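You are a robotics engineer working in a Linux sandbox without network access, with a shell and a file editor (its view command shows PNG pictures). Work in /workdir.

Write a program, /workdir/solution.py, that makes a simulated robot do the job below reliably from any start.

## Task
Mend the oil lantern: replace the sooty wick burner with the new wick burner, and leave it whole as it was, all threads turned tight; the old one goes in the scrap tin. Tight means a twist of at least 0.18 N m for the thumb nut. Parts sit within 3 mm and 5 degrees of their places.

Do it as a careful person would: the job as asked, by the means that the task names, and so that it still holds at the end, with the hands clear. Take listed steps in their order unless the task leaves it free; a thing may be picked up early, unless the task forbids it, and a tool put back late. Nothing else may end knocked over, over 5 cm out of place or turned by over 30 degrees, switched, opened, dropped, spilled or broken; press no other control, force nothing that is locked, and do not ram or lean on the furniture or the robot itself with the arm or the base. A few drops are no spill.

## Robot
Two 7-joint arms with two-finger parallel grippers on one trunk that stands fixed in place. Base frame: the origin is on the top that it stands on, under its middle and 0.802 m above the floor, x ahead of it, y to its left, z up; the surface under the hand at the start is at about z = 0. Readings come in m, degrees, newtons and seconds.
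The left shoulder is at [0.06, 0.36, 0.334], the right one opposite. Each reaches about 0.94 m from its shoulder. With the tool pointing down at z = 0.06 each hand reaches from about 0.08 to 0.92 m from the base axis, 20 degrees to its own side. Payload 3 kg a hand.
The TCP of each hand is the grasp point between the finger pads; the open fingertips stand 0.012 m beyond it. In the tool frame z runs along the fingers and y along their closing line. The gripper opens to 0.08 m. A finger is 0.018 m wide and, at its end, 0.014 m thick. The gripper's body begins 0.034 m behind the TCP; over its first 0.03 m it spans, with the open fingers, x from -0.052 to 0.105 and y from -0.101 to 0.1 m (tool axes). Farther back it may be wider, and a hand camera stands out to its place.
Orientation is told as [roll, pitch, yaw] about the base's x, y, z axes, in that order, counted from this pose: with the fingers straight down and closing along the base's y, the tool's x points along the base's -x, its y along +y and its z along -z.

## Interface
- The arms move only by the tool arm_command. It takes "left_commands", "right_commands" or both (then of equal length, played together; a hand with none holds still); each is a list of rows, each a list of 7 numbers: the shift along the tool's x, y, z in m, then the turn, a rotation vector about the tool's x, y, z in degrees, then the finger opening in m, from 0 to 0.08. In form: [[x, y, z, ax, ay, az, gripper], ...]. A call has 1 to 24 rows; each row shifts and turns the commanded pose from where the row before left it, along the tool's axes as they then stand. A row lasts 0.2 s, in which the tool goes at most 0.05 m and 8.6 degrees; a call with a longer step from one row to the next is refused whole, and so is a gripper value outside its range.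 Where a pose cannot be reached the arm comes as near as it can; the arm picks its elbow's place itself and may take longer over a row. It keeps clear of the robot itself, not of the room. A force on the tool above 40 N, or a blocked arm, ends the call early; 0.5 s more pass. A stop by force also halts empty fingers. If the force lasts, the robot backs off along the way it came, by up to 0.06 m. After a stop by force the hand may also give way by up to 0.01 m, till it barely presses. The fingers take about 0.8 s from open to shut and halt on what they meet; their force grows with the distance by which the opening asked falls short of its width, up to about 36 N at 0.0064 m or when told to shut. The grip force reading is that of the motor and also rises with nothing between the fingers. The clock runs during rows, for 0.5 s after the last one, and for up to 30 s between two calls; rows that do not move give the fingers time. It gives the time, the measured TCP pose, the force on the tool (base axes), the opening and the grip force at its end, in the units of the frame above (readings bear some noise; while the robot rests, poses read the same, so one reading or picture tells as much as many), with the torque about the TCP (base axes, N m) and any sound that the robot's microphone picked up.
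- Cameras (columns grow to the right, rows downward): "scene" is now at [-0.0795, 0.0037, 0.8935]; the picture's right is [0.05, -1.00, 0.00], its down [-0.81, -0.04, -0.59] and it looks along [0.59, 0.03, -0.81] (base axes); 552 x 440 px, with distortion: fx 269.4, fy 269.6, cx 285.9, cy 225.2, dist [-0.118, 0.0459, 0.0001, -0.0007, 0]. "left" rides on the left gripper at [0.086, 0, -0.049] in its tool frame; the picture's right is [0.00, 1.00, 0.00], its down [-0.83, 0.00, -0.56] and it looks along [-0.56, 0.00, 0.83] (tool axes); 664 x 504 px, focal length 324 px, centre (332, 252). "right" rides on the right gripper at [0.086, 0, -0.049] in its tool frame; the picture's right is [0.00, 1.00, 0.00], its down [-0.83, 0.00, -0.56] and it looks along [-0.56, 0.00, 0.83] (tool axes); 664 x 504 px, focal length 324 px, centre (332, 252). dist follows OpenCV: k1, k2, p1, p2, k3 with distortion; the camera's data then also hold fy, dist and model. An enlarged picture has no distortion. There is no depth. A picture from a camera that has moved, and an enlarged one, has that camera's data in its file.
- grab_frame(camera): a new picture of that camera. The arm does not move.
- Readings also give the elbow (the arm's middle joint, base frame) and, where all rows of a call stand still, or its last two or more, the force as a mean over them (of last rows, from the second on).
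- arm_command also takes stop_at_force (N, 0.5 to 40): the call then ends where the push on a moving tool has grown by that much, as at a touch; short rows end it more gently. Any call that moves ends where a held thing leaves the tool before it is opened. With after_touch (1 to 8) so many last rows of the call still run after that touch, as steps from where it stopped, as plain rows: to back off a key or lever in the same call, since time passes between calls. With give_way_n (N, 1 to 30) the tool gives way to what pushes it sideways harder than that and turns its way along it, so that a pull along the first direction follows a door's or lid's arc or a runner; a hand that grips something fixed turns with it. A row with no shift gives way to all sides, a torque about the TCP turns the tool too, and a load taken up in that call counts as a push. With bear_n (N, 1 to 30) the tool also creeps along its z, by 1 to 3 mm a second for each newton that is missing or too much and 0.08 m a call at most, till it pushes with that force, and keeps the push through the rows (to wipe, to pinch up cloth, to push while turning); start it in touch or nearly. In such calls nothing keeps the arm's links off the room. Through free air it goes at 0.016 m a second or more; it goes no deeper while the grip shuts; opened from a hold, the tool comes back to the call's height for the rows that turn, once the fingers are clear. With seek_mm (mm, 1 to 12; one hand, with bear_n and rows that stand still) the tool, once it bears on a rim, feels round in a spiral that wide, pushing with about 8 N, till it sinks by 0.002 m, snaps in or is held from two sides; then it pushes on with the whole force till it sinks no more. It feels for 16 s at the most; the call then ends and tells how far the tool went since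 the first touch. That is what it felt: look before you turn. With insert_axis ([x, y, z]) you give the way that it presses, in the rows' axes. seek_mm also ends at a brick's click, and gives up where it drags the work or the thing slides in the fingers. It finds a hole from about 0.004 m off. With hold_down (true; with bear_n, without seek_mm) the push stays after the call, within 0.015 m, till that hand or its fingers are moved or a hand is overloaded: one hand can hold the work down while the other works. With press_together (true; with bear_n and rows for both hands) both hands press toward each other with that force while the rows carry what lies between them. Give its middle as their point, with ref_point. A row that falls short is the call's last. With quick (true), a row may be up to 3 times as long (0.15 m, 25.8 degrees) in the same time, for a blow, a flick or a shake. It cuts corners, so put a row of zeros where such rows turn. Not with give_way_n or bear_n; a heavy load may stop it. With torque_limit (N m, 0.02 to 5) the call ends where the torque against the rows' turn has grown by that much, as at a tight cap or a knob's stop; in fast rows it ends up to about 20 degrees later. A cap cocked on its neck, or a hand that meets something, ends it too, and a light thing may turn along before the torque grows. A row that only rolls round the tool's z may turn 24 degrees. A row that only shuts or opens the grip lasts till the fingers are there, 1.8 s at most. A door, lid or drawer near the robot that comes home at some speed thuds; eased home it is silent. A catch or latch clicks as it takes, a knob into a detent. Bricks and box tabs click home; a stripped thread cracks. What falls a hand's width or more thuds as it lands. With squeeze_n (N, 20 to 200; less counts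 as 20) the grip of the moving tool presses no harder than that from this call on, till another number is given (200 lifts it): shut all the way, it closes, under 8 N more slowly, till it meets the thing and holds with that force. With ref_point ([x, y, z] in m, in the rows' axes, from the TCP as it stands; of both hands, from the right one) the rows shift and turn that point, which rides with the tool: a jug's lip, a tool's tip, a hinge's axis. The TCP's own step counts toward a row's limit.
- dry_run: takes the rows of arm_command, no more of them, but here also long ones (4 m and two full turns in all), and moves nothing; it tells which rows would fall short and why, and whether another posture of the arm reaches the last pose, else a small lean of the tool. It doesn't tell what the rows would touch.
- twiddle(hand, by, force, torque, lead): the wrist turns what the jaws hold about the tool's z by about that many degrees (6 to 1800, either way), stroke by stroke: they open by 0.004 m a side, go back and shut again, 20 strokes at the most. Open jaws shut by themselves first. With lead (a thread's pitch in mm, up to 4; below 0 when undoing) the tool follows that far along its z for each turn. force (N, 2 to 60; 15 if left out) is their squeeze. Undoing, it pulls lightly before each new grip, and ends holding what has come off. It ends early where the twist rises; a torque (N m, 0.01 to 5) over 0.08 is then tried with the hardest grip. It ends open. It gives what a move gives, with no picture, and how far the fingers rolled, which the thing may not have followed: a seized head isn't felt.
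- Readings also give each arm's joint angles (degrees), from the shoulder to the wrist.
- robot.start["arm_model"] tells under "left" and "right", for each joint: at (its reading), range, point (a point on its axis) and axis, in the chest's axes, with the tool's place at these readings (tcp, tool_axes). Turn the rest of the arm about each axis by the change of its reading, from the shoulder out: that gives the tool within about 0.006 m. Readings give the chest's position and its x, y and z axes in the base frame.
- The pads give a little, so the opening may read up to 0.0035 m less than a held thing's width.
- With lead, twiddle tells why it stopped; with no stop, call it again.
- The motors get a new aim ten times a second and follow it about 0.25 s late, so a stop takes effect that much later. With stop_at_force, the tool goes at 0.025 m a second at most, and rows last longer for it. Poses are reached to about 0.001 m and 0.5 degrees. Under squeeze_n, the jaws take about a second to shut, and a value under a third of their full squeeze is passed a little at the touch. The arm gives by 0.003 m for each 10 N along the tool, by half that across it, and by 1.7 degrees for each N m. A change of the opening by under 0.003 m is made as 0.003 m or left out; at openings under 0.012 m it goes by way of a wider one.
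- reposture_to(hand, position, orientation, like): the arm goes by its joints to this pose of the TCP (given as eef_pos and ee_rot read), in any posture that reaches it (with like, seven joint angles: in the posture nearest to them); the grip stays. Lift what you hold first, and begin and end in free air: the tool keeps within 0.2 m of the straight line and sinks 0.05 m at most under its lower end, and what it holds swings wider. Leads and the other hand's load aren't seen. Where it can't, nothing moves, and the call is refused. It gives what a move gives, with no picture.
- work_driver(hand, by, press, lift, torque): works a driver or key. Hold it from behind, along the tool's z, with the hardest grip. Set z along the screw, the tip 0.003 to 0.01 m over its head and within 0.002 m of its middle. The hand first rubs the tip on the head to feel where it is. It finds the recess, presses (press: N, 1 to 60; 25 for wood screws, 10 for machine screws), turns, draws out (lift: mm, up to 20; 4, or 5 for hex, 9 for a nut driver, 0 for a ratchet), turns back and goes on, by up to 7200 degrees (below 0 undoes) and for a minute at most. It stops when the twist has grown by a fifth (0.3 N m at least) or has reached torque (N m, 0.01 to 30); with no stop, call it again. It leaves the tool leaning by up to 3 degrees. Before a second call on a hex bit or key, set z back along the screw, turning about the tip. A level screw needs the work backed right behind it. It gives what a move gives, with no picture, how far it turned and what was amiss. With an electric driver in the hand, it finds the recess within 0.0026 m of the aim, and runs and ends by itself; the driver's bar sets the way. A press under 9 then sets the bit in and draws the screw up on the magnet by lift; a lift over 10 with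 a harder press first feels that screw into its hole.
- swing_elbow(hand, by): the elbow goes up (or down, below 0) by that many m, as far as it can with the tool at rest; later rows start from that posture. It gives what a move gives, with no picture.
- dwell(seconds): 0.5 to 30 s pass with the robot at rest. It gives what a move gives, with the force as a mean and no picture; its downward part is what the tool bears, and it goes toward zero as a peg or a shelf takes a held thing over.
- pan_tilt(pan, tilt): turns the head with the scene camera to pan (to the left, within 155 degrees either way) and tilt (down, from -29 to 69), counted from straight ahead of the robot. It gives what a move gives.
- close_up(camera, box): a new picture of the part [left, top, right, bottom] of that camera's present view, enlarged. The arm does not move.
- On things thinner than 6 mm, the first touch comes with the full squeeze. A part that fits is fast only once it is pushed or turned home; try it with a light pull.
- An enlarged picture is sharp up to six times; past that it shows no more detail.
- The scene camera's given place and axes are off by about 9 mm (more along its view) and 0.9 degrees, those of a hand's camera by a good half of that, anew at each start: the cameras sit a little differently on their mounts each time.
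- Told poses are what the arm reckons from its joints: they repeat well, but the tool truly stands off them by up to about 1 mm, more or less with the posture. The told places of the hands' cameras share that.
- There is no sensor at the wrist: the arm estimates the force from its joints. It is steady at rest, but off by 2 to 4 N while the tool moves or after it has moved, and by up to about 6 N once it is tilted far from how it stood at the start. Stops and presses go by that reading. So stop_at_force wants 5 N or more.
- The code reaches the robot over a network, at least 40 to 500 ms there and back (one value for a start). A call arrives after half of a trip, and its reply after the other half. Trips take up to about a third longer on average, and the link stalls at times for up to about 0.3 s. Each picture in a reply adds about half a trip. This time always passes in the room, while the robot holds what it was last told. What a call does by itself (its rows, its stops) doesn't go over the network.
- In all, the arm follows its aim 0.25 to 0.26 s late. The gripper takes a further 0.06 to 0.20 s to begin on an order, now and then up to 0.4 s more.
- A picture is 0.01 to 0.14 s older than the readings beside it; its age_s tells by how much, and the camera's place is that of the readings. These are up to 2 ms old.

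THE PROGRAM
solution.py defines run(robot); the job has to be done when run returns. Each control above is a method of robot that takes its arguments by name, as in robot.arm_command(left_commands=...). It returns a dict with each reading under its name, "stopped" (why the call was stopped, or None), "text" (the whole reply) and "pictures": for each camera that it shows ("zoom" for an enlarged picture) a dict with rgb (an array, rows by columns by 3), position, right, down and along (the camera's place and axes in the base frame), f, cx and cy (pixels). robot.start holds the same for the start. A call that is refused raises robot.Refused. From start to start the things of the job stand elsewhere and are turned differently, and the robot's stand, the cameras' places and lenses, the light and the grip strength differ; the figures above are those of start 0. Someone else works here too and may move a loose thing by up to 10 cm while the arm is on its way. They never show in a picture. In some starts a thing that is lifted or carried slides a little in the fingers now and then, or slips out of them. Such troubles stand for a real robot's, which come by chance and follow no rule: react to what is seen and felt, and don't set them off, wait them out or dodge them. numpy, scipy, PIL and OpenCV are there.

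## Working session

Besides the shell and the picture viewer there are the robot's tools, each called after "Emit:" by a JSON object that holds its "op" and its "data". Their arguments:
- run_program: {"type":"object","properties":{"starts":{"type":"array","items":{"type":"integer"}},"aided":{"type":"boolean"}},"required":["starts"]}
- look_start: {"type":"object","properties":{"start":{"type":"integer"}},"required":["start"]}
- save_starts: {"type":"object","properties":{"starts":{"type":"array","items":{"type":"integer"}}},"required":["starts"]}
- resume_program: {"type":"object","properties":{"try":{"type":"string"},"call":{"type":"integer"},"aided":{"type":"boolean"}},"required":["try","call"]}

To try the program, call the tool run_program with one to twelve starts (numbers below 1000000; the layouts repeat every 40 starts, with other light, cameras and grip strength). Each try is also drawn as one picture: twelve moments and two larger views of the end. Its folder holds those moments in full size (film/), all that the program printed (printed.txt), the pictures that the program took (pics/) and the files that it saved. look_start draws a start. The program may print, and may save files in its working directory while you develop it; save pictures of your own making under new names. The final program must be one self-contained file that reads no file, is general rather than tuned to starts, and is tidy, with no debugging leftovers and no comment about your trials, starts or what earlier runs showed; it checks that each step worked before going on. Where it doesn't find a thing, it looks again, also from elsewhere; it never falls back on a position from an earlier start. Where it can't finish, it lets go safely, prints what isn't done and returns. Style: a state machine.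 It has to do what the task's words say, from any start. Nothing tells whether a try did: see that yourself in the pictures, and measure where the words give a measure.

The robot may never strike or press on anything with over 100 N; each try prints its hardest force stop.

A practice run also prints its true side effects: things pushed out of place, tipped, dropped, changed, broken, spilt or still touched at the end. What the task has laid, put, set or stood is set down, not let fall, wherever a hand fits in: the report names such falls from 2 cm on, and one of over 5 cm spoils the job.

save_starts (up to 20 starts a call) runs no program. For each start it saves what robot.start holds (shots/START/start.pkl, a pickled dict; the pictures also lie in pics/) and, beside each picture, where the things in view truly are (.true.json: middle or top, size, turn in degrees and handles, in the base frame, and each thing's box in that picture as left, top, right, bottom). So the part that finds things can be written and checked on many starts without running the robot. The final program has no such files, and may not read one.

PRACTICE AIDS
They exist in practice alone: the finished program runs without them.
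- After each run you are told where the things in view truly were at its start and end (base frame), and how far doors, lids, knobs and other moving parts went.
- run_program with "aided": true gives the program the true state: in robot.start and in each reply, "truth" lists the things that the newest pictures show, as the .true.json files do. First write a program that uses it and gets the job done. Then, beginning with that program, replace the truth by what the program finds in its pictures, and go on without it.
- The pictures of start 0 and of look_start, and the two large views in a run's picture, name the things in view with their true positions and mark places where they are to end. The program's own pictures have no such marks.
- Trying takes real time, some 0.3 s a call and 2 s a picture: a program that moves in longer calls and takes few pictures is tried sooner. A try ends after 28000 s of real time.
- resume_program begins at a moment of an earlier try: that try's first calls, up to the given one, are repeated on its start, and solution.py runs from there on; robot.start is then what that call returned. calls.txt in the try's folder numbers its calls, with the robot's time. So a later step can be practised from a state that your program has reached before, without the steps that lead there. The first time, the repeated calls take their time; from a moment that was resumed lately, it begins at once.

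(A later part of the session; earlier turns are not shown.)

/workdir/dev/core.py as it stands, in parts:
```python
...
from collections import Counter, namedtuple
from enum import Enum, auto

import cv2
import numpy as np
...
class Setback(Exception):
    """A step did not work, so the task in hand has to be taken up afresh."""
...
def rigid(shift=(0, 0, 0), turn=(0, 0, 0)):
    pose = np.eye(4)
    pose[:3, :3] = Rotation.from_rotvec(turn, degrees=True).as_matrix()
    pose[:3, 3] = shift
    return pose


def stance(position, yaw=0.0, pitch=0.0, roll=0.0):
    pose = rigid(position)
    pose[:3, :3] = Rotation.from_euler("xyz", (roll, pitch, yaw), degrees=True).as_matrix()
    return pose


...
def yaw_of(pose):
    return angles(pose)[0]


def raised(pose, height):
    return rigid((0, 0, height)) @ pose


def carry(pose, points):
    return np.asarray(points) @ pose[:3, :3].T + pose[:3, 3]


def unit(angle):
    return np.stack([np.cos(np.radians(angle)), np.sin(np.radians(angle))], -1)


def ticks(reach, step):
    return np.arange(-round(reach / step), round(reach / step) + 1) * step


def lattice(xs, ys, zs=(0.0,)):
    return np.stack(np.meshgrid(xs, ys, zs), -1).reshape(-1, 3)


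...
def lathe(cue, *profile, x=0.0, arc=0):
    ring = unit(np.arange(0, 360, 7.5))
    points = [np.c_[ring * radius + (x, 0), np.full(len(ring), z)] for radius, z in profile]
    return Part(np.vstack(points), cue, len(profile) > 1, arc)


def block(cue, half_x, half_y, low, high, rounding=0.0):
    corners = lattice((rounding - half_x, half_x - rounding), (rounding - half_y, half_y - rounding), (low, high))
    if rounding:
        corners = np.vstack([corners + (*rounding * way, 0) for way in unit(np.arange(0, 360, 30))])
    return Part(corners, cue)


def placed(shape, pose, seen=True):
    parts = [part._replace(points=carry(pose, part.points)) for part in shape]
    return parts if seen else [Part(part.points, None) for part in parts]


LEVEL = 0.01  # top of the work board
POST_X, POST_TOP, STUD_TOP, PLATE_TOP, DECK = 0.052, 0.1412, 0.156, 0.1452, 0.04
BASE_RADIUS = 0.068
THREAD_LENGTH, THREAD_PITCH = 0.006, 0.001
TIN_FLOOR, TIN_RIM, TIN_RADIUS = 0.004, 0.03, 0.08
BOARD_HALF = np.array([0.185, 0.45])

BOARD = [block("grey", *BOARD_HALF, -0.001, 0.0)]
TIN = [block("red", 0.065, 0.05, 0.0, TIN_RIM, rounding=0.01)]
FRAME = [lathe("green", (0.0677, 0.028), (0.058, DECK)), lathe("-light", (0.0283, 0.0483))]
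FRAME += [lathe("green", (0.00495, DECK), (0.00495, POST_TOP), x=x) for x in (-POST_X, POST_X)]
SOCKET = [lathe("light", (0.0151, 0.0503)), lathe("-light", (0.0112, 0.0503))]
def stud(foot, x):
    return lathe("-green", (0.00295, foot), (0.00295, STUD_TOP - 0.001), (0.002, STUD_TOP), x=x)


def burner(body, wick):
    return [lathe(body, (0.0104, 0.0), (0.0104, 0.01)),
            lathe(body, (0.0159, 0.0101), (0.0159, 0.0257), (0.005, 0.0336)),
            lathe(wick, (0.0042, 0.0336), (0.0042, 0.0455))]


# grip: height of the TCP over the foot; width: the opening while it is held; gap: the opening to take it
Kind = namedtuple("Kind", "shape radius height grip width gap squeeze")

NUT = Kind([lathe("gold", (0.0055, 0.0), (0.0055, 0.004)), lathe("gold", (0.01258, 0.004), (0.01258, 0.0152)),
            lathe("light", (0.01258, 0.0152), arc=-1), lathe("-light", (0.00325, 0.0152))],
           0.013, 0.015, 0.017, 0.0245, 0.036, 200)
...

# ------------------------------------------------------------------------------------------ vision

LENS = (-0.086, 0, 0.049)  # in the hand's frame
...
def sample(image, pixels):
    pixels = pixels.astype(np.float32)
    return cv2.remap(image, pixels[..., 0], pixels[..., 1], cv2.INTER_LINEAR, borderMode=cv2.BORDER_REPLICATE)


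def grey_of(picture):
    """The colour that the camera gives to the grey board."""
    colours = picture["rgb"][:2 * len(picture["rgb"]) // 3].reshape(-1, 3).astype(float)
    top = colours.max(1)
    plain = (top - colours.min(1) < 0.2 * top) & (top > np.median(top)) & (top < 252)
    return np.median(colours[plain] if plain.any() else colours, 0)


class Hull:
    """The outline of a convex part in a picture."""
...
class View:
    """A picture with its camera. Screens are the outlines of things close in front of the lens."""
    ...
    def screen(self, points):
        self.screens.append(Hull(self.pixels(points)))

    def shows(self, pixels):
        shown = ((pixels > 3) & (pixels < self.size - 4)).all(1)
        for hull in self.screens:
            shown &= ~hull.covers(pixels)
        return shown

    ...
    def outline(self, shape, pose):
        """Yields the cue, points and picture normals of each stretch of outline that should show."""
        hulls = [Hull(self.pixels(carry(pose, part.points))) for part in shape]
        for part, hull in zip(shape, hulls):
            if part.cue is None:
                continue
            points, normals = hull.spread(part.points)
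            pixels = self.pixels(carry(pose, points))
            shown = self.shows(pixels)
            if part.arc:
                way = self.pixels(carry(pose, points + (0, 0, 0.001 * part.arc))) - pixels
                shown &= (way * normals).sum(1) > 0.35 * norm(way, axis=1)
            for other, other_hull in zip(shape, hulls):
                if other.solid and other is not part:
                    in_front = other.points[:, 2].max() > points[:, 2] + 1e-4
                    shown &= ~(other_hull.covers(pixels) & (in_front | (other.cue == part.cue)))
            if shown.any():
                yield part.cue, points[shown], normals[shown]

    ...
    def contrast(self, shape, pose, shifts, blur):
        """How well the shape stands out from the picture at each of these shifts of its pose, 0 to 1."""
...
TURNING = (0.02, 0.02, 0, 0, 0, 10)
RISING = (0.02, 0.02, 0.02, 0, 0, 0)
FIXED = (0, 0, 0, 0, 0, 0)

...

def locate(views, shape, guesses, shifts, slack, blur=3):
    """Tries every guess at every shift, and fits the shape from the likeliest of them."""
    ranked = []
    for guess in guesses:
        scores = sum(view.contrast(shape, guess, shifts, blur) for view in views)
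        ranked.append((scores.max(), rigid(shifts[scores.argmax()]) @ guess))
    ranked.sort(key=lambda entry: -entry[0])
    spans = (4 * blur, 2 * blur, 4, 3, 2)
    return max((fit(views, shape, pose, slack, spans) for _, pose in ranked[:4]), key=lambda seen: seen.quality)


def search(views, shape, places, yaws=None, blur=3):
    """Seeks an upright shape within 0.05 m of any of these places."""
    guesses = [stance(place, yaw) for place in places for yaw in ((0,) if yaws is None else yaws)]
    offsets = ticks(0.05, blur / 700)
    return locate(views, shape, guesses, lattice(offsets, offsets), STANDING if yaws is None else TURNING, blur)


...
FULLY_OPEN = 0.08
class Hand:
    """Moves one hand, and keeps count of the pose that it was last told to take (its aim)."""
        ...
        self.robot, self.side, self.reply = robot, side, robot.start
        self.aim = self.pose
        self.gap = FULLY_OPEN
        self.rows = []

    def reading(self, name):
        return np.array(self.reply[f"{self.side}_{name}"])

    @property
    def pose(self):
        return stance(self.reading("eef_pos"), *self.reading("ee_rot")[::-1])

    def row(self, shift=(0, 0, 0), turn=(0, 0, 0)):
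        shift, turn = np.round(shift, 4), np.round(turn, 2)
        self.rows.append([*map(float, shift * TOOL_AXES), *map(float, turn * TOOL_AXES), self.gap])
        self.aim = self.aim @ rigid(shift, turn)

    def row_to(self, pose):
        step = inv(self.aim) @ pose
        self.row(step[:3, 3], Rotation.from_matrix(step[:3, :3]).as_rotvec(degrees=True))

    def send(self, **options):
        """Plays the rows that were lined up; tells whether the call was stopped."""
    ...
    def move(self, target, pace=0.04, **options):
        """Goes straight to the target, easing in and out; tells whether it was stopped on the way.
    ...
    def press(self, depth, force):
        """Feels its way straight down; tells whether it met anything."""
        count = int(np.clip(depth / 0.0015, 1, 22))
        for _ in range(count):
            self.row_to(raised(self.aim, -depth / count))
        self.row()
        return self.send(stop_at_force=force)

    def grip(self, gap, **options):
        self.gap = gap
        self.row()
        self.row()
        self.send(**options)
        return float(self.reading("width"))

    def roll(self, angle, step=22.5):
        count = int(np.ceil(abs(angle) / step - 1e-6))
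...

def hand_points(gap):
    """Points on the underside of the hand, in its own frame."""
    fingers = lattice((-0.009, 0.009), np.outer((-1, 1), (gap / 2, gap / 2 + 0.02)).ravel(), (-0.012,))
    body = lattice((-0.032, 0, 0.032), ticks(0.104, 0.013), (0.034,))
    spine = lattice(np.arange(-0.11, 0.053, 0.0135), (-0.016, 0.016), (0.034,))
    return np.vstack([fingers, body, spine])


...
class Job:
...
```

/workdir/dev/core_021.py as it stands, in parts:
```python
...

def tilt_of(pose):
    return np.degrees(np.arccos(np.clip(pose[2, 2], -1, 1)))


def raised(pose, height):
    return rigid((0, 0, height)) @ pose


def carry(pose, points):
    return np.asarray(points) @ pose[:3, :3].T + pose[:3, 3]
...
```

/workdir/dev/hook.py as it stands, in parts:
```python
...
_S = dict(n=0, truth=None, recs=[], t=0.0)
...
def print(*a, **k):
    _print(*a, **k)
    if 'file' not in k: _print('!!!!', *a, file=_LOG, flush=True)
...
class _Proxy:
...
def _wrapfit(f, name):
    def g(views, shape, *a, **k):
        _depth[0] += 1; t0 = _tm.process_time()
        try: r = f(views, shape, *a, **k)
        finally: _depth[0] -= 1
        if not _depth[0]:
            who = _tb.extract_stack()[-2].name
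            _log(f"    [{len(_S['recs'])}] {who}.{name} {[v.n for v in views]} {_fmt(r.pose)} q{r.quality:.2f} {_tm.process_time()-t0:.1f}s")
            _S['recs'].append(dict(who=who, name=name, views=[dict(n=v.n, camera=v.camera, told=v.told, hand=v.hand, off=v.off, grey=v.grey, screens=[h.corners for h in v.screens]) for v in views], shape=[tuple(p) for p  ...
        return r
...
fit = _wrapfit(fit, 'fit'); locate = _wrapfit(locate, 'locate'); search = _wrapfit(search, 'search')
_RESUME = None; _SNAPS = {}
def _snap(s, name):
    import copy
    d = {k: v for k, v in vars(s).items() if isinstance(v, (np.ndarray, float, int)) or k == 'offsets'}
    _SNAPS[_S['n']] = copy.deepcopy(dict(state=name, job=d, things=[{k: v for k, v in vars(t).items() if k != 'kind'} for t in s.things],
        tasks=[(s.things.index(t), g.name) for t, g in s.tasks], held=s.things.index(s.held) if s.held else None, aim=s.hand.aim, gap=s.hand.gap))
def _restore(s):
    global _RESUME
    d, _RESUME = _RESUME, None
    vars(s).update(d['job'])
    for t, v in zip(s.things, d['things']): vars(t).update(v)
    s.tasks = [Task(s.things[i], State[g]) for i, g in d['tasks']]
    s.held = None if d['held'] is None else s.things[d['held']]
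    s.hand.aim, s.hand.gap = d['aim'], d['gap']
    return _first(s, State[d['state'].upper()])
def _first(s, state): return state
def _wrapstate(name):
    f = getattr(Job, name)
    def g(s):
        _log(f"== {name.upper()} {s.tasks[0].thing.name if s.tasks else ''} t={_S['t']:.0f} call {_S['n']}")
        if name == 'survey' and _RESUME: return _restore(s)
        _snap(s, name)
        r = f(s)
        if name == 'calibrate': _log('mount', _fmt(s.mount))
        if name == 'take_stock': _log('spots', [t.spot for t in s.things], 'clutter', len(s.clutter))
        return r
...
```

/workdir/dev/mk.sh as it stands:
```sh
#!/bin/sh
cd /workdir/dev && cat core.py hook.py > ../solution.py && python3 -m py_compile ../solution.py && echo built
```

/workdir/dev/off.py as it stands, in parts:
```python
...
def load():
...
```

View /workdir/v/m1.png

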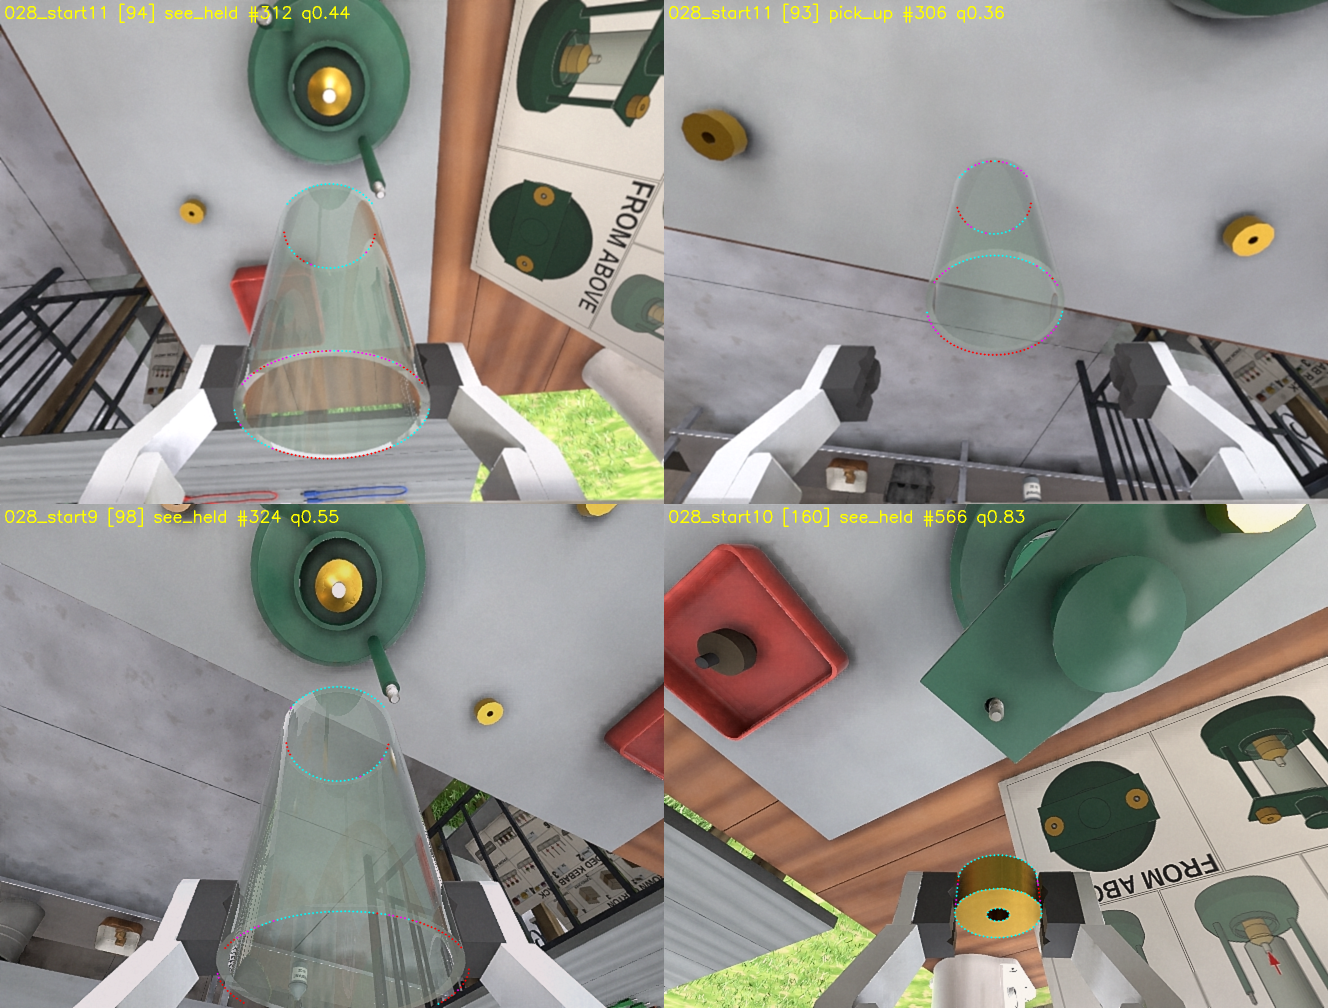

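```bash
cd /workdir/dev; python3 - <<'E'
s=open('core.py').read()
s=s.replace('lathe("gold", (0.01258, 0.004), (0.01258, 0.0152))','lathe("gold", (0.0125, 0.004), (0.0125, 0.0152))').replace('lathe("light", (0.01258, 0.0152), arc=-1)','lathe("light", (0.0125, 0.0152), arc=-1)').replace('0.0271','0.0275')
open('core.py','w').write(s)
E
cat ex.sh; cat > x3.py <<'E'
def run(robot):
    j=Job(_Proxy(robot)); h=j.hand
    h.move(stance((0.55,-0.53,0.3)))
    h.grip(0.025)
    for yaw,pitches in ((0,(-20,-28,-35,-42)),(170,(40,50,58,66,75))):
        h.move(stance((0.62,-0.53,0.2),yaw/2)); h.move(stance((0.62,-0.53,0.2),yaw))
        for p in pitches:
            try:
                h.move(stance((0.62,-0.53,0.1),yaw,p))
                h.move(stance((0.62,-0.53,0.07),yaw,p),stop_at_force=8)
                for k in range(4):
                    if h.press(0.03,7): break
                print(yaw,p,'h',round((h.pose[2,3]-LEVEL)*1000,1),h.reading('ft_force'),h.reading('wrist_torque'),h.reading('joint angles'),h.reply['stopped'] and h.reply['stopped'][:60])
                h.move(raised(h.aim,0.04))
            except Exception as e: print(yaw,p,e)
    h.move(raised(h.aim,0.1))
E
./ex.sh x3.py
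```

```text
#!/bin/sh
cd /workdir/dev && cat core.py hook.py $1 > ../solution.py && python3 -m py_compile ../solution.py && echo built
built
```

Emit:
{"op": "run_program", "data": {"starts": [1], "aided": true}}

```text
start 1: the program ran to its end; ended at 123 s after 55 calls; force stops 1, the hardest at 40 N; side effects: none; picture: runs/029_start1/film.png
truly, at the start (base frame, m): lantern base middle [0.691, -0.18, 0.088], turned 62.0 degrees; new wick burner middle [0.713, -0.441, 0.033], turned 78.0 degrees; glass chimney middle [0.691, -0.18, 0.1], turned 62.0 degrees; lantern hood middle [0.691, -0.18, 0.17], turned 62.0 degrees; thumb nut middle [0.667, -0.226, 0.163], turned 62.0 degrees; thumb nut middle [0.716, -0.134, 0.163], turned 62.0 degrees; sooty wick burner middle [0.691, -0.18, 0.073], turned 62.0 degrees; scrap tin top [0.657, 0.163, 0.014], turned 89.0 degrees; scrap tin middle [0.657, 0.163, 0.025], turned 89.0 degrees; lantern leaflet middle [0.301, -0.24, 0.133], turned 98.0 degrees; grey work board middle [0.639, -0.166, 0.01], turned 89.0 degrees
truly, at the end (base frame, m): lantern base middle [0.691, -0.18, 0.088], turned 62.0 degrees; new wick burner middle [0.713, -0.441, 0.033], turned 78.0 degrees; glass chimney middle [0.691, -0.18, 0.1], turned 62.0 degrees; lantern hood middle [0.691, -0.18, 0.17], turned 62.0 degrees; thumb nut middle [0.667, -0.226, 0.163], turned 62.0 degrees; thumb nut middle [0.716, -0.134, 0.163], turned 62.0 degrees; sooty wick burner middle [0.691, -0.18, 0.073], turned 62.0 degrees; scrap tin top [0.657, 0.163, 0.014], turned 89.0 degrees; scrap tin middle [0.657, 0.163, 0.025], turned 89.0 degrees; tea towel middle [0.301, -0.577, 0.019], its own corners [[0.412, -0.58, 0.005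], [0.345, -0.485, 0.001], [0.351, -0.542, 0.039], [0.175, -0.734, 0.008]], 23% lying open; grey work board middle [0.639, -0.166, 0.01], turned 89.0 degrees; lantern leaflet middle [0.301, -0.24, 0.133], turned 98.0 degrees
0 -20 h 14.7 [ 0.5 -0.4  1.5] [ 0.01  0.24 -0.21] [-25.4  36.8  11.4 126.8  26.7  -2.2 -44.1] stopped in row 13 (right hand): the force on the tool change
0 -28 h 15.0 [ 1.5 -1.8  2.3] [ 0.04  0.17 -0.07] [-41.9  41.6  27.5 129.6  24.7 -15.6 -50.1] stopped in row 14 (right hand): the force on the tool change
0 -35 h 15.3 [2.  0.2 1.8] [-0.15  0.29 -0.33] [-51.7  47.3  35.2 131.7  15.9 -25.4 -49.4] stopped in row 13 (right hand): the force on the tool change
0 -42 h 27.3 [ 3.1 -1.3  1.9] [-0.05  0.34 -0.07] [-57.2  50.7  38.4 133.6   6.7 -32.7 -46.6] stopped in row 4 (right hand): the force on the tool changed
170 40 h 15.3 [ 2.1 -1.3  0.7] [-0.03  0.15 -0.3 ] [ -71.2   54.    45.7  117.9 -146.5   19.1  -76.1] stopped in row 14 (right hand): the force on the tool change
170 50 h 14.8 [ 2.6 -1.   0.2] [ 0.01 -0.01 -0.38] [ -81.9   64.6   54.6  121.1 -163.3   28.7  -73.8] stopped in row 12 (right hand): the force on the tool passed
170 58 h 16.5 [ 2.6 -0.6 -0.2] [-0.13  0.11 -0.17] [-102.7   98.3   64.4  124.  -163.1   36.7 -112.4] stopped in row 8 (right hand): the force on the tool changed
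170 66 the hand does not get to where it should
170 75 the hand does not get to where it should
```

```bash
cd /workdir; sed -n 28,50p runs/029_start1/log.txt | cut -c1-230; python3 - <<'E'
import pickle,numpy as np
d=pickle.load(open('shots/1/start.pkl','rb'))
m=d['arm_model']['right']
for k,v in m.items(): print(k,v)
E
```

```text
#24 59s r 6r (620.0,-529.8,77.3) y0.1 p-42.0 r-0.1 e[0.4 0.5 0.1] [ 0.1 -0.  -0.1] F[ 1.6 -1.5 -0.6] Tz-0.07 w25.1/25  
#25 63s r 17r (620.0,-530.0,200.0) y85.0 p0.0 r0.0 e[ 0.3 -0.8  0.2] [ 0.  -0.1  0.1] F[-1.3 -0.3 -0.3] Tz-0.16 w25.1/25  
#26 67s r 16r (620.0,-530.0,200.0) y170.0 p0.0 r0.0 e[-0.2  0.   0.1] [-0.1 -0.  -0.1] F[ 0.4 -1.7  0.6] Tz-0.12 w25.1/25  
#27 70s r 10r (620.0,-530.0,100.0) y170.0 p40.0 r-0.0 e[ 0.2 -0.5 -0.2] [-0.1 -0.  -0.1] F[ 2.7 -0.4  1.9] Tz-0.19 w25.1/25  
#28 72s r 5r (620.0,-530.0,70.0) y170.0 p40.0 r0.0 e[0.4 0.7 0.7] [-0.1 -0.  -0.1] F[ 1.9 -1.2  1.8] Tz0.03 w25.1/25 stop8 
#29 76s r 21r (619.0,-529.4,40.7) y169.9 p40.0 r-0.0 e[0.5 0.1 0.1] [-0.  -0.  -0.1] F[ 2.3 -1.3  1.5] Tz-0.3 w25.1/25 stop7 
#30 80s r 21r (617.9,-529.2,11.0) y169.9 p40.0 r-0.0 e[-0.1  0.4 14.3] [-0.  -0.  -0.1] F[ 2.1 -1.3  0.7] Tz-0.3 w25.3/25 stop7 stopped in row 14 : the force on the tool changed by as much as was asked; the commanded pose now lies
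!!!! 170 40 h 15.3 [ 2.1 -1.3  0.7] [-0.03  0.15 -0.3 ] [ -71.2   54.    45.7  117.9 -146.5   19.1  -76.1] stopped in row 14 (right hand): the force on the tool change
#31 81s r 5r (617.9,-529.2,65.3) y169.9 p40.0 r-0.0 e[ 0.6 -0.1 -0.6] [-0.  -0.  -0.1] F[ 3.  -1.3  0.4] Tz-0.32 w25.1/25  
#32 83s r 6r (620.0,-530.0,100.0) y170.0 p50.0 r-0.0 e[ 0.3 -0.5  0.3] [ 0.2 -0.1  0.3] F[ 2.7 -0.6  0.7] Tz-0.28 w25.1/25  
#33 85s r 5r (620.0,-530.0,70.0) y170.0 p50.0 r0.0 e[-0.2  0.5 -0.2] [ 0.2 -0.1  0.3] F[ 2.3 -2.7  0.6] Tz-0.09 w25.1/25 stop8 
#34 90s r 21r (621.0,-530.0,40.2) y170.1 p50.0 r0.2 e[ 0.4  0.1 -0.2] [ 0.1 -0.1  0.1] F[ 2.5 -2.   1.6] Tz-0.37 w25.1/25 stop7 
#35 93s r 21r (622.1,-530.2,10.5) y170.1 p50.0 r0.2 e[-0.8  0.2 14.3] [ 0.1 -0.1  0.1] F[ 2.6 -1.   0.2] Tz-0.38 w25.1/25 stop7 stopped in row 12 : the force on the tool passed its limit at 40 N (the readings are from after the st
!!!! 170 50 h 14.8 [ 2.6 -1.   0.2] [ 0.01 -0.01 -0.38] [ -81.9   64.6   54.6  121.1 -163.3   28.7  -73.8] stopped in row 12 (right hand): the force on the tool passed
#36 94s r 5r (621.3,-530.0,64.8) y170.2 p49.9 r0.3 e[-0.4 -0.  -0. ] [0. 0. 0.] F[ 1.8 -1.3 -1. ] Tz-0.35 w25.1/25  
#37 96s r 6r (620.0,-530.0,100.0) y170.0 p58.0 r-0.0 e[ 0.  -0.1 -0.1] [ 0.2 -0.2  0.3] F[ 2.6 -1.9  1. ] Tz-0.23 w25.1/25  
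#38 98s r 5r (620.0,-530.0,70.0) y170.0 p58.0 r0.0 e[0.4 0.2 0.2] [-0.3 -0.3 -0.4] F[ 2.6 -2.   1.4] Tz-0.23 w25.1/25 stop8 
#39 101s r 21r (619.9,-529.8,39.6) y169.9 p57.9 r-0.2 e[ 1.  -1.  18.7] [-0.2 -0.7 -0.3] F[ 4.6 -1.   1.2] Tz-0.26 w25.1/25 stop7 
#40 103s r 21r (619.6,-529.7,9.0) y169.9 p57.9 r-0.2 e[ 1.3 -1.9 36.4] [-0.5 -1.7 -1.2] F[ 4.4 -2.8  1.2] Tz-0.14 w25.1/25 stop7 
#41 106s r 21r (619.4,-529.6,-21.5) y169.9 p57.9 r-0.2 e[ 1.5 -3.3 53.3] [ 0.  -2.7 -1.1] F[ 3.6 -2.2  1.7] Tz-0.12 w25.1/25 stop7 
#42 108s r 21r (619.1,-529.5,-52.0) y169.9 p57.9 r-0.2 e[ 2.1 -3.  78.5] [ 0.5 -3.3 -0.7] F[ 2.6 -0.6 -0.2] Tz-0.17 w25.1/25 stop7 the right forearm leant on something, up to 6 N | stopped in row 8 : the force on the tool changed 
!!!! 170 58 h 16.5 [ 2.6 -0.6 -0.2] [-0.13  0.11 -0.17] [-102.7   98.3   64.4  124.  -163.1   36.7 -112.4] stopped in row 8 (right hand): the force on the tool changed
#43 110s r 6r (619.1,-529.4,66.5) y169.9 p57.9 r-0.2 e[ 3.7 -3.4 -0.9] [ 0.  -2.7 -1. ] F[ 2.3 -1.5  0. ] Tz-0.43 w25.1/25  
at [4.0, -13.81, 4.23, 129.15, 1.1, 64.65, 7.63]
range [[-164.0, 164.0], [-99.0, 99.0], [-164.0, 164.0], [6.0, 174.0], [-164.0, 164.0], [-33.0, 179.0], [-209.0, 119.0]]
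point [[0.06, -0.36, 0.0], [0.06, -0.36, 0.0], [-0.0152, -0.3653, 0.3069], [0.064, -0.3536, 0.3265], [0.4427, -0.3013, 0.2365], [0.4427, -0.3013, 0.2365], [0.5299, -0.2896, 0.1295]]
axis [[0.0, 0.0, 1.0], [-0.0697, 0.9976, 0.0], [-0.2381, -0.0166, 0.9711], [-0.1409, 0.9899, -0.0176], [0.8956, 0.1199, -0.4285], [-0.1328, 0.9911, -0.0002], [-0.0003, -0.0003, -1.0]]
slides [False, False, False, False, False, False, False]
tcp [0.5299, -0.2897, 0.0295]
tool_axes [[-1.0, -0.0001, 0.0003], [-0.0001, 1.0, -0.0003], [-0.0003, -0.0003, -1.0]]
```

View /workdir/runs/029_start1/film.png

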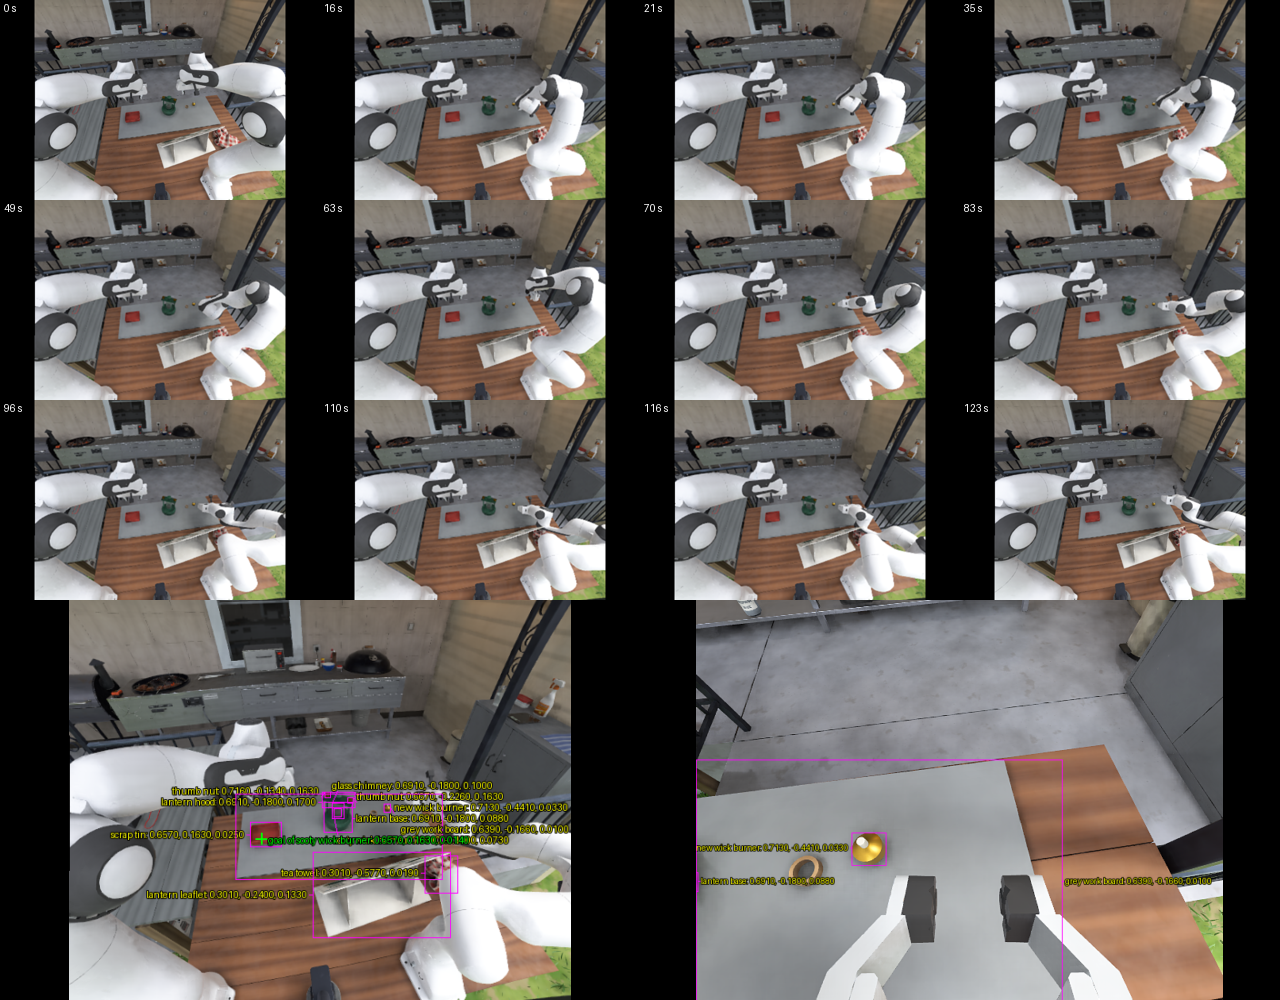

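```bash
cd /workdir/dev; cp core.py core_028.py; python3 - <<'E'
s=open('core.py').read()
head=s[:s.index('def hand_points(gap):')]
def rep(a,b):
    global head
    assert head.count(a)==1,(head.count(a),a)
    head=head.replace(a,b)
rep('''def raised(pose, height):''','''def tilt_of(pose):
    return np.degrees(np.arccos(np.clip(pose[2, 2], -1, 1)))


def heading_of(vector):
    return np.degrees(np.arctan2(vector[1], vector[0]))


def raised(pose, height):''')
rep('''LEVEL = 0.01  # top of the work board
POST_X, POST_TOP, STUD_TOP, PLATE_TOP, DECK = 0.052, 0.1412, 0.156, 0.1452, 0.04
BASE_RADIUS = 0.068
''','''def points_of(shape, pose):
    return carry(pose, np.vstack([part.points for part in shape]))


def lowest(shape, pose):
    return points_of(shape, pose)[:, 2].min()


LEVEL = 0.01  # top of the work board
DECK, RING_TOP, POST_TOP, PLATE_TOP, STUD_TOP = 0.04, 0.0483, 0.1412, 0.1452, 0.156
POST_X, BASE_RADIUS, KNOB_RADIUS = 0.052, 0.0677, 0.0195
''')
rep('''TIN_FLOOR, TIN_RIM, TIN_RADIUS = 0.004, 0.03, 0.08
BOARD_HALF = np.array([0.185, 0.45])''','''TIN_FLOOR, TIN_RIM = 0.004, 0.03
TIN_HALF, BOARD_HALF = np.array([0.065, 0.05]), np.array([0.185, 0.45])''')
rep('block("red", 0.065, 0.05, 0.0, TIN_RIM','block("red", *TIN_HALF, 0.0, TIN_RIM')
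rep('lathe("green", (0.0677, 0.028), (0.058, DECK)), lathe("-light", (0.0283, 0.0483))','lathe("green", (BASE_RADIUS, 0.028), (0.058, DECK)), lathe("-light", (0.0283, RING_TOP))')
a=head.index('# grip: height of the TCP'); b=head.index('# ------------------------------------------------------------------------------------------ vision')
head=head[:a]+'''class Kind(NamedTuple):
    shape: list
    radius: float
    height: float
    grip: float  # height of the TCP over the foot
    width: float  # opening of the fingers while they hold it
    gap: float  # opening of the fingers to take it
    lead_in: float  # how far it drops from the brink of its seat
    sure: float  # least quality of a fit that counts as seeing it
    squeeze: float = 200


NUT = Kind([lathe("gold", (0.0055, 0.0), (0.0055, 0.004)), lathe("gold", (0.0125, 0.004), (0.0125, 0.0152)),
            lathe("light", (0.0125, 0.0152), arc=-1), lathe("-light", (0.00325, 0.0152)), lathe("-light", (0.00325, 0.0))],
           radius=0.013, height=0.015, grip=0.017, width=0.0245, gap=0.036, lead_in=0.004, sure=0.4)
HOOD = Kind([block("green", 0.06585, 0.02885, 0.0, 0.004),
             lathe(None, (0.016, 0.0041), (KNOB_RADIUS, 0.028), (KNOB_RADIUS, 0.033), (0.008, 0.038))],
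            radius=0.072, height=0.039, grip=0.0275, width=0.037, gap=0.052, lead_in=0.015, sure=0.45)
CHIMNEY = Kind([lathe("glass", (0.0275, 0.0), arc=-1), lathe("-glass", (0.0245, 0.0), arc=1),
                lathe("-glass", (0.0275, 0.1), arc=-1), lathe("glass", (0.0275, 0.1), arc=1),
                lathe(None, (0.0275, 0.0), (0.0275, 0.1))._replace(solid=False)],
               radius=0.028, height=0.1, grip=0.091, width=0.055, gap=0.08, lead_in=0.009, sure=0.22, squeeze=20)
NEW_BURNER = Kind(burner("gold", "-gold"),
                  radius=0.016, height=0.046, grip=0.0235, width=0.0305, gap=0.048, lead_in=0.01, sure=0.35)
OLD_BURNER = NEW_BURNER._replace(shape=burner("soot", "soot"), sure=0.25)


def resting(kind, place, tilt, heading):
    """The pose of a thing that rests on this place, with its top leaning toward the heading."""
    pose = stance((0, 0, 0), heading, tilt) @ rigid((0, 0, -kind.height / 2), (0, 0, 90))
    return rigid(place) @ raised(pose, -lowest(kind.shape, pose))


'''+head[b:]
rep('from enum import Enum, auto\n','from enum import Enum, auto\nfrom typing import NamedTuple\n')
rep('''        hulls = [Hull(self.pixels(carry(pose, part.points))) for part in shape]
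''','''        hulls = [Hull(self.pixels(carry(pose, part.points))) for part in shape]
        eye_height = (inv(pose) @ self.camera)[2, 3]
''')
rep('''                    in_front = other.points[:, 2].max() > points[:, 2] + 1e-4
''','''                    heights, z = other.points[:, 2], points[:, 2]
                    in_front = np.where(eye_height > z, heights.max() - z, z - heights.min()) > 1e-4
''')
rep('''FIXED = (0, 0, 0, 0, 0, 0)''','''FREE = (0.02, 0.02, 0.02, 15, 15, 15)
FIXED = (0, 0, 0, 0, 0, 0)''')
a=head.index('def locate('); b=head.index('def search(')
head=head[:a]+'''def locate(views, shape, guesses, shifts, slack, blur=3, tries=4, avoid=()):
    """Tries every guess at every shift, except at the places to avoid, and fits from the likeliest."""
    ranked = []
    for guess in guesses:
        scores = sum(view.contrast(shape, guess, shifts, blur) for view in views)
        for place in avoid:
            scores[norm(points_of(shape, guess).mean(0) + shifts - place, axis=1) < 0.022] = 0
        ranked.append((scores.max(), rigid(shifts[scores.argmax()]) @ guess))
    ranked.sort(key=lambda entry: -entry[0])
    spans = (4 * blur, 2 * blur, 4, 3, 2)
    return max((fit(views, shape, pose, slack, spans) for _, pose in ranked[:tries]), key=lambda seen: seen.quality)


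'''+head[b:]
rep('''    def reading(self, name):''','''    def reading(self, name):''')
rep('''    def row(self, shift''','''    @property
    def width(self):
        return float(self.reading("width"))

    def row(self, shift''')
rep('''        return float(self.reading("width"))

    def roll''','''        return self.width

    def roll''')
open('head.py','w').write(head)
E
cat > tail.py <<'E'
def hand_points(gap):
    """Points on the outside of the hand and the wrist, in the hand's frame."""
    finger = ((0, -0.012), (0.018, -0.012), (0.032, 0.008), (0.048, 0.024))
    fingers = [(x, side * (gap / 2 + y), z) for x in (-0.009, 0.009) for side in (-1, 1) for y, z in finger]
    body = lattice((-0.032, 0, 0.032), ticks(0.104, 0.013), (0.034, 0.08))
    spine = [(x, y, z) for x, z in ((-0.105, 0.056), (-0.09, 0.047), (-0.07, 0.036), (-0.05, 0.034), (0.052, 0.05))
             for y in (-0.022, 0, 0.022)]
    wrist = [(*0.06 * way, z) for way in unit(np.arange(0, 360, 20)) for z in (0.11, 0.15, 0.19, 0.23, 0.27)]
    return np.vstack([fingers, body, spine, wrist])


def finger_faces(gap):
    """The sides of the two fingers that face the camera, in the hand's frame."""
    face = np.array([(0, -0.012), (0.014, -0.012), (0.07, 0.04), (0.03, 0.04), (0, 0.012)]) + (gap / 2, 0)
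    return [np.c_[np.full(len(face), -0.009), face * (side, 1)] for side in (-1, 1)]


# ------------------------------------------------------------------------------------------- bench

REACH = 0.79  # from the shoulder, with the fingers straight down
STROKE = 90  # of the wrist on a nut
PITCHES = np.arange(-33, 58, 3)  # at which the hand stays clear of the board ...
LOWEST_GRIP = 0.017  # ... with the TCP this far above it


def best_pitch(grasp):
    """The pitch of the hand at which a thing held like this is best set down, and what is then amiss.

    Upright is best, on its side comes next, and upside down is the worst that is stable.
    """
    tilts = np.array([tilt_of(stance((0, 0, 0), pitch=pitch) @ grasp) for pitch in PITCHES])
    amiss = np.min([2 * abs(tilts - stable) + 0.45 * stable for stable in (0, 90, 180)], 0) + 0.05 * abs(PITCHES)
    return PITCHES[amiss.argmin()], amiss.min()


class Thing:
    """A part of the lantern, with its seat there."""

    def __init__(self, name, kind, seat, fitted=True):
        self.name, self.kind, self.seat, self.fitted = name, kind, rigid(seat), fitted
        self.pose = None  # where it was last seen off its seat
        self.spot = None  # where it is to be parked
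        self.rise = 0.0  # how far a nut has come up its stud
        self.astray = False  # it may lie anywhere and any way up


class Bench:
    """What is known of the things on the work board, and of the room that they leave the hand."""

    def __init__(self, shoulder):
        self.shoulder = shoulder
        self.board = self.lantern = self.tin = None
        self.clutter = np.zeros((0, 2))
        self.nuts = [Thing(f"{which} thumb nut", NUT, (x, 0, PLATE_TOP))
                     for which, x in (("first", -POST_X), ("second", POST_X))]
        self.hood = Thing("hood", HOOD, (0, 0, POST_TOP))
        self.chimney = Thing("chimney", CHIMNEY, (0, 0, DECK))
        self.old = Thing("sooty burner", OLD_BURNER, (0, 0, DECK))
        self.new = Thing("new burner", NEW_BURNER, (0, 0, DECK), fitted=False)
        self.things = [*self.nuts, self.hood, self.chimney, self.old, self.new]

    def all_over(self, margin=0.0):
        return carry(self.board, lattice(np.arange(-0.15 - margin, 0.2 + margin, 0.1), ticks(0.4 + margin, 0.1)))

    def seat_of(self, thing):
        return self.lantern @ raised(thing.seat, thing.rise)

    def pose_of(self, thing):
        return self.seat_of(thing) if thing.fitted else thing.pose

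    def lantern_shape(self):
        shape = FRAME + ([] if self.old.fitted or self.new.fitted else SOCKET)
        for nut in self.nuts:
            if not nut.fitted:
                shape.append(stud(PLATE_TOP if self.hood.fitted else POST_TOP, nut.seat[0, 3]))
        for thing in self.things:
            if thing.fitted:
                shape += placed(thing.kind.shape, raised(thing.seat, thing.rise), thing not in (self.old, self.chimney))
        return shape

    def lantern_top(self):
        return LEVEL + (POST_TOP + HOOD.height if self.hood.fitted else STUD_TOP)

    def ways_to_lie(self, thing, places, tilts):
        """Poses in which a fallen thing may have come to rest: at these places, or on the lantern."""
        ledges = carry(self.lantern, lattice((-0.04, 0.04), (0,), (DECK + 0.004, PLATE_TOP)))
        return [resting(thing.kind, place, tilt, heading) for place in (*places, *ledges) for tilt in tilts
                for heading in np.arange(0, 360, 15 if thing.kind.height > 0.05 or thing is self.hood else 30)
                if tilt % 180 or not heading or (thing is self.hood and heading < 180)]

    def is_seated(self, thing):
        off = inv(self.lantern @ thing.seat) @ thing.pose
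        square = abs(off[1, 0]) < 0.1 or thing is not self.hood
        return square and tilt_of(off) < 8 and norm(off[:2, 3]) < 0.003 and off[2, 3] < 0.003 + THREAD_LENGTH * (thing.kind is NUT)

    def is_in_tin(self, thing):
        middle = carry(inv(self.tin) @ thing.pose, (0, 0, thing.kind.height / 2))
        return (abs(middle[:2]) < TIN_HALF - 0.01).all()

    def stands_free(self, thing):
        """Whether the thing stands upright on the board where the hand can take it from straight above."""
        foot = thing.pose[:3, 3]
        hand = stance(foot + (0, 0, thing.kind.grip), self.pick_yaw(thing))
        return tilt_of(thing.pose) < 12 and abs(foot[2] - LEVEL) < 0.003 and self.clearance(hand, thing) > 0.004

    def obstacles(self, but):
        """Upright cylinders, as x, y, top and radius, round everything but one thing."""
        rim = [(x, y) for x in ticks(TIN_HALF[0], 0.013) for y in (-TIN_HALF[1], TIN_HALF[1])]
        rim += [(x, y) for x in (-TIN_HALF[0], TIN_HALF[0]) for y in ticks(TIN_HALF[1], 0.0125)]
        found = [(self.tin, (x, y, TIN_RIM), 0.007) for x, y in rim]
        found += [(self.lantern, (0, 0, DECK), BASE_RADIUS), (self.lantern, (0, 0, RING_TOP), 0.032)]
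        found += [(self.lantern, (x, 0, STUD_TOP), 0.006) for x in (-POST_X, POST_X)]
        for thing in self.things:
            if thing is not but:
                pose, kind = self.pose_of(thing), thing.kind
                found.append((pose, (0, 0, kind.height), KNOB_RADIUS if thing is self.hood else kind.radius))
                if thing is self.hood:
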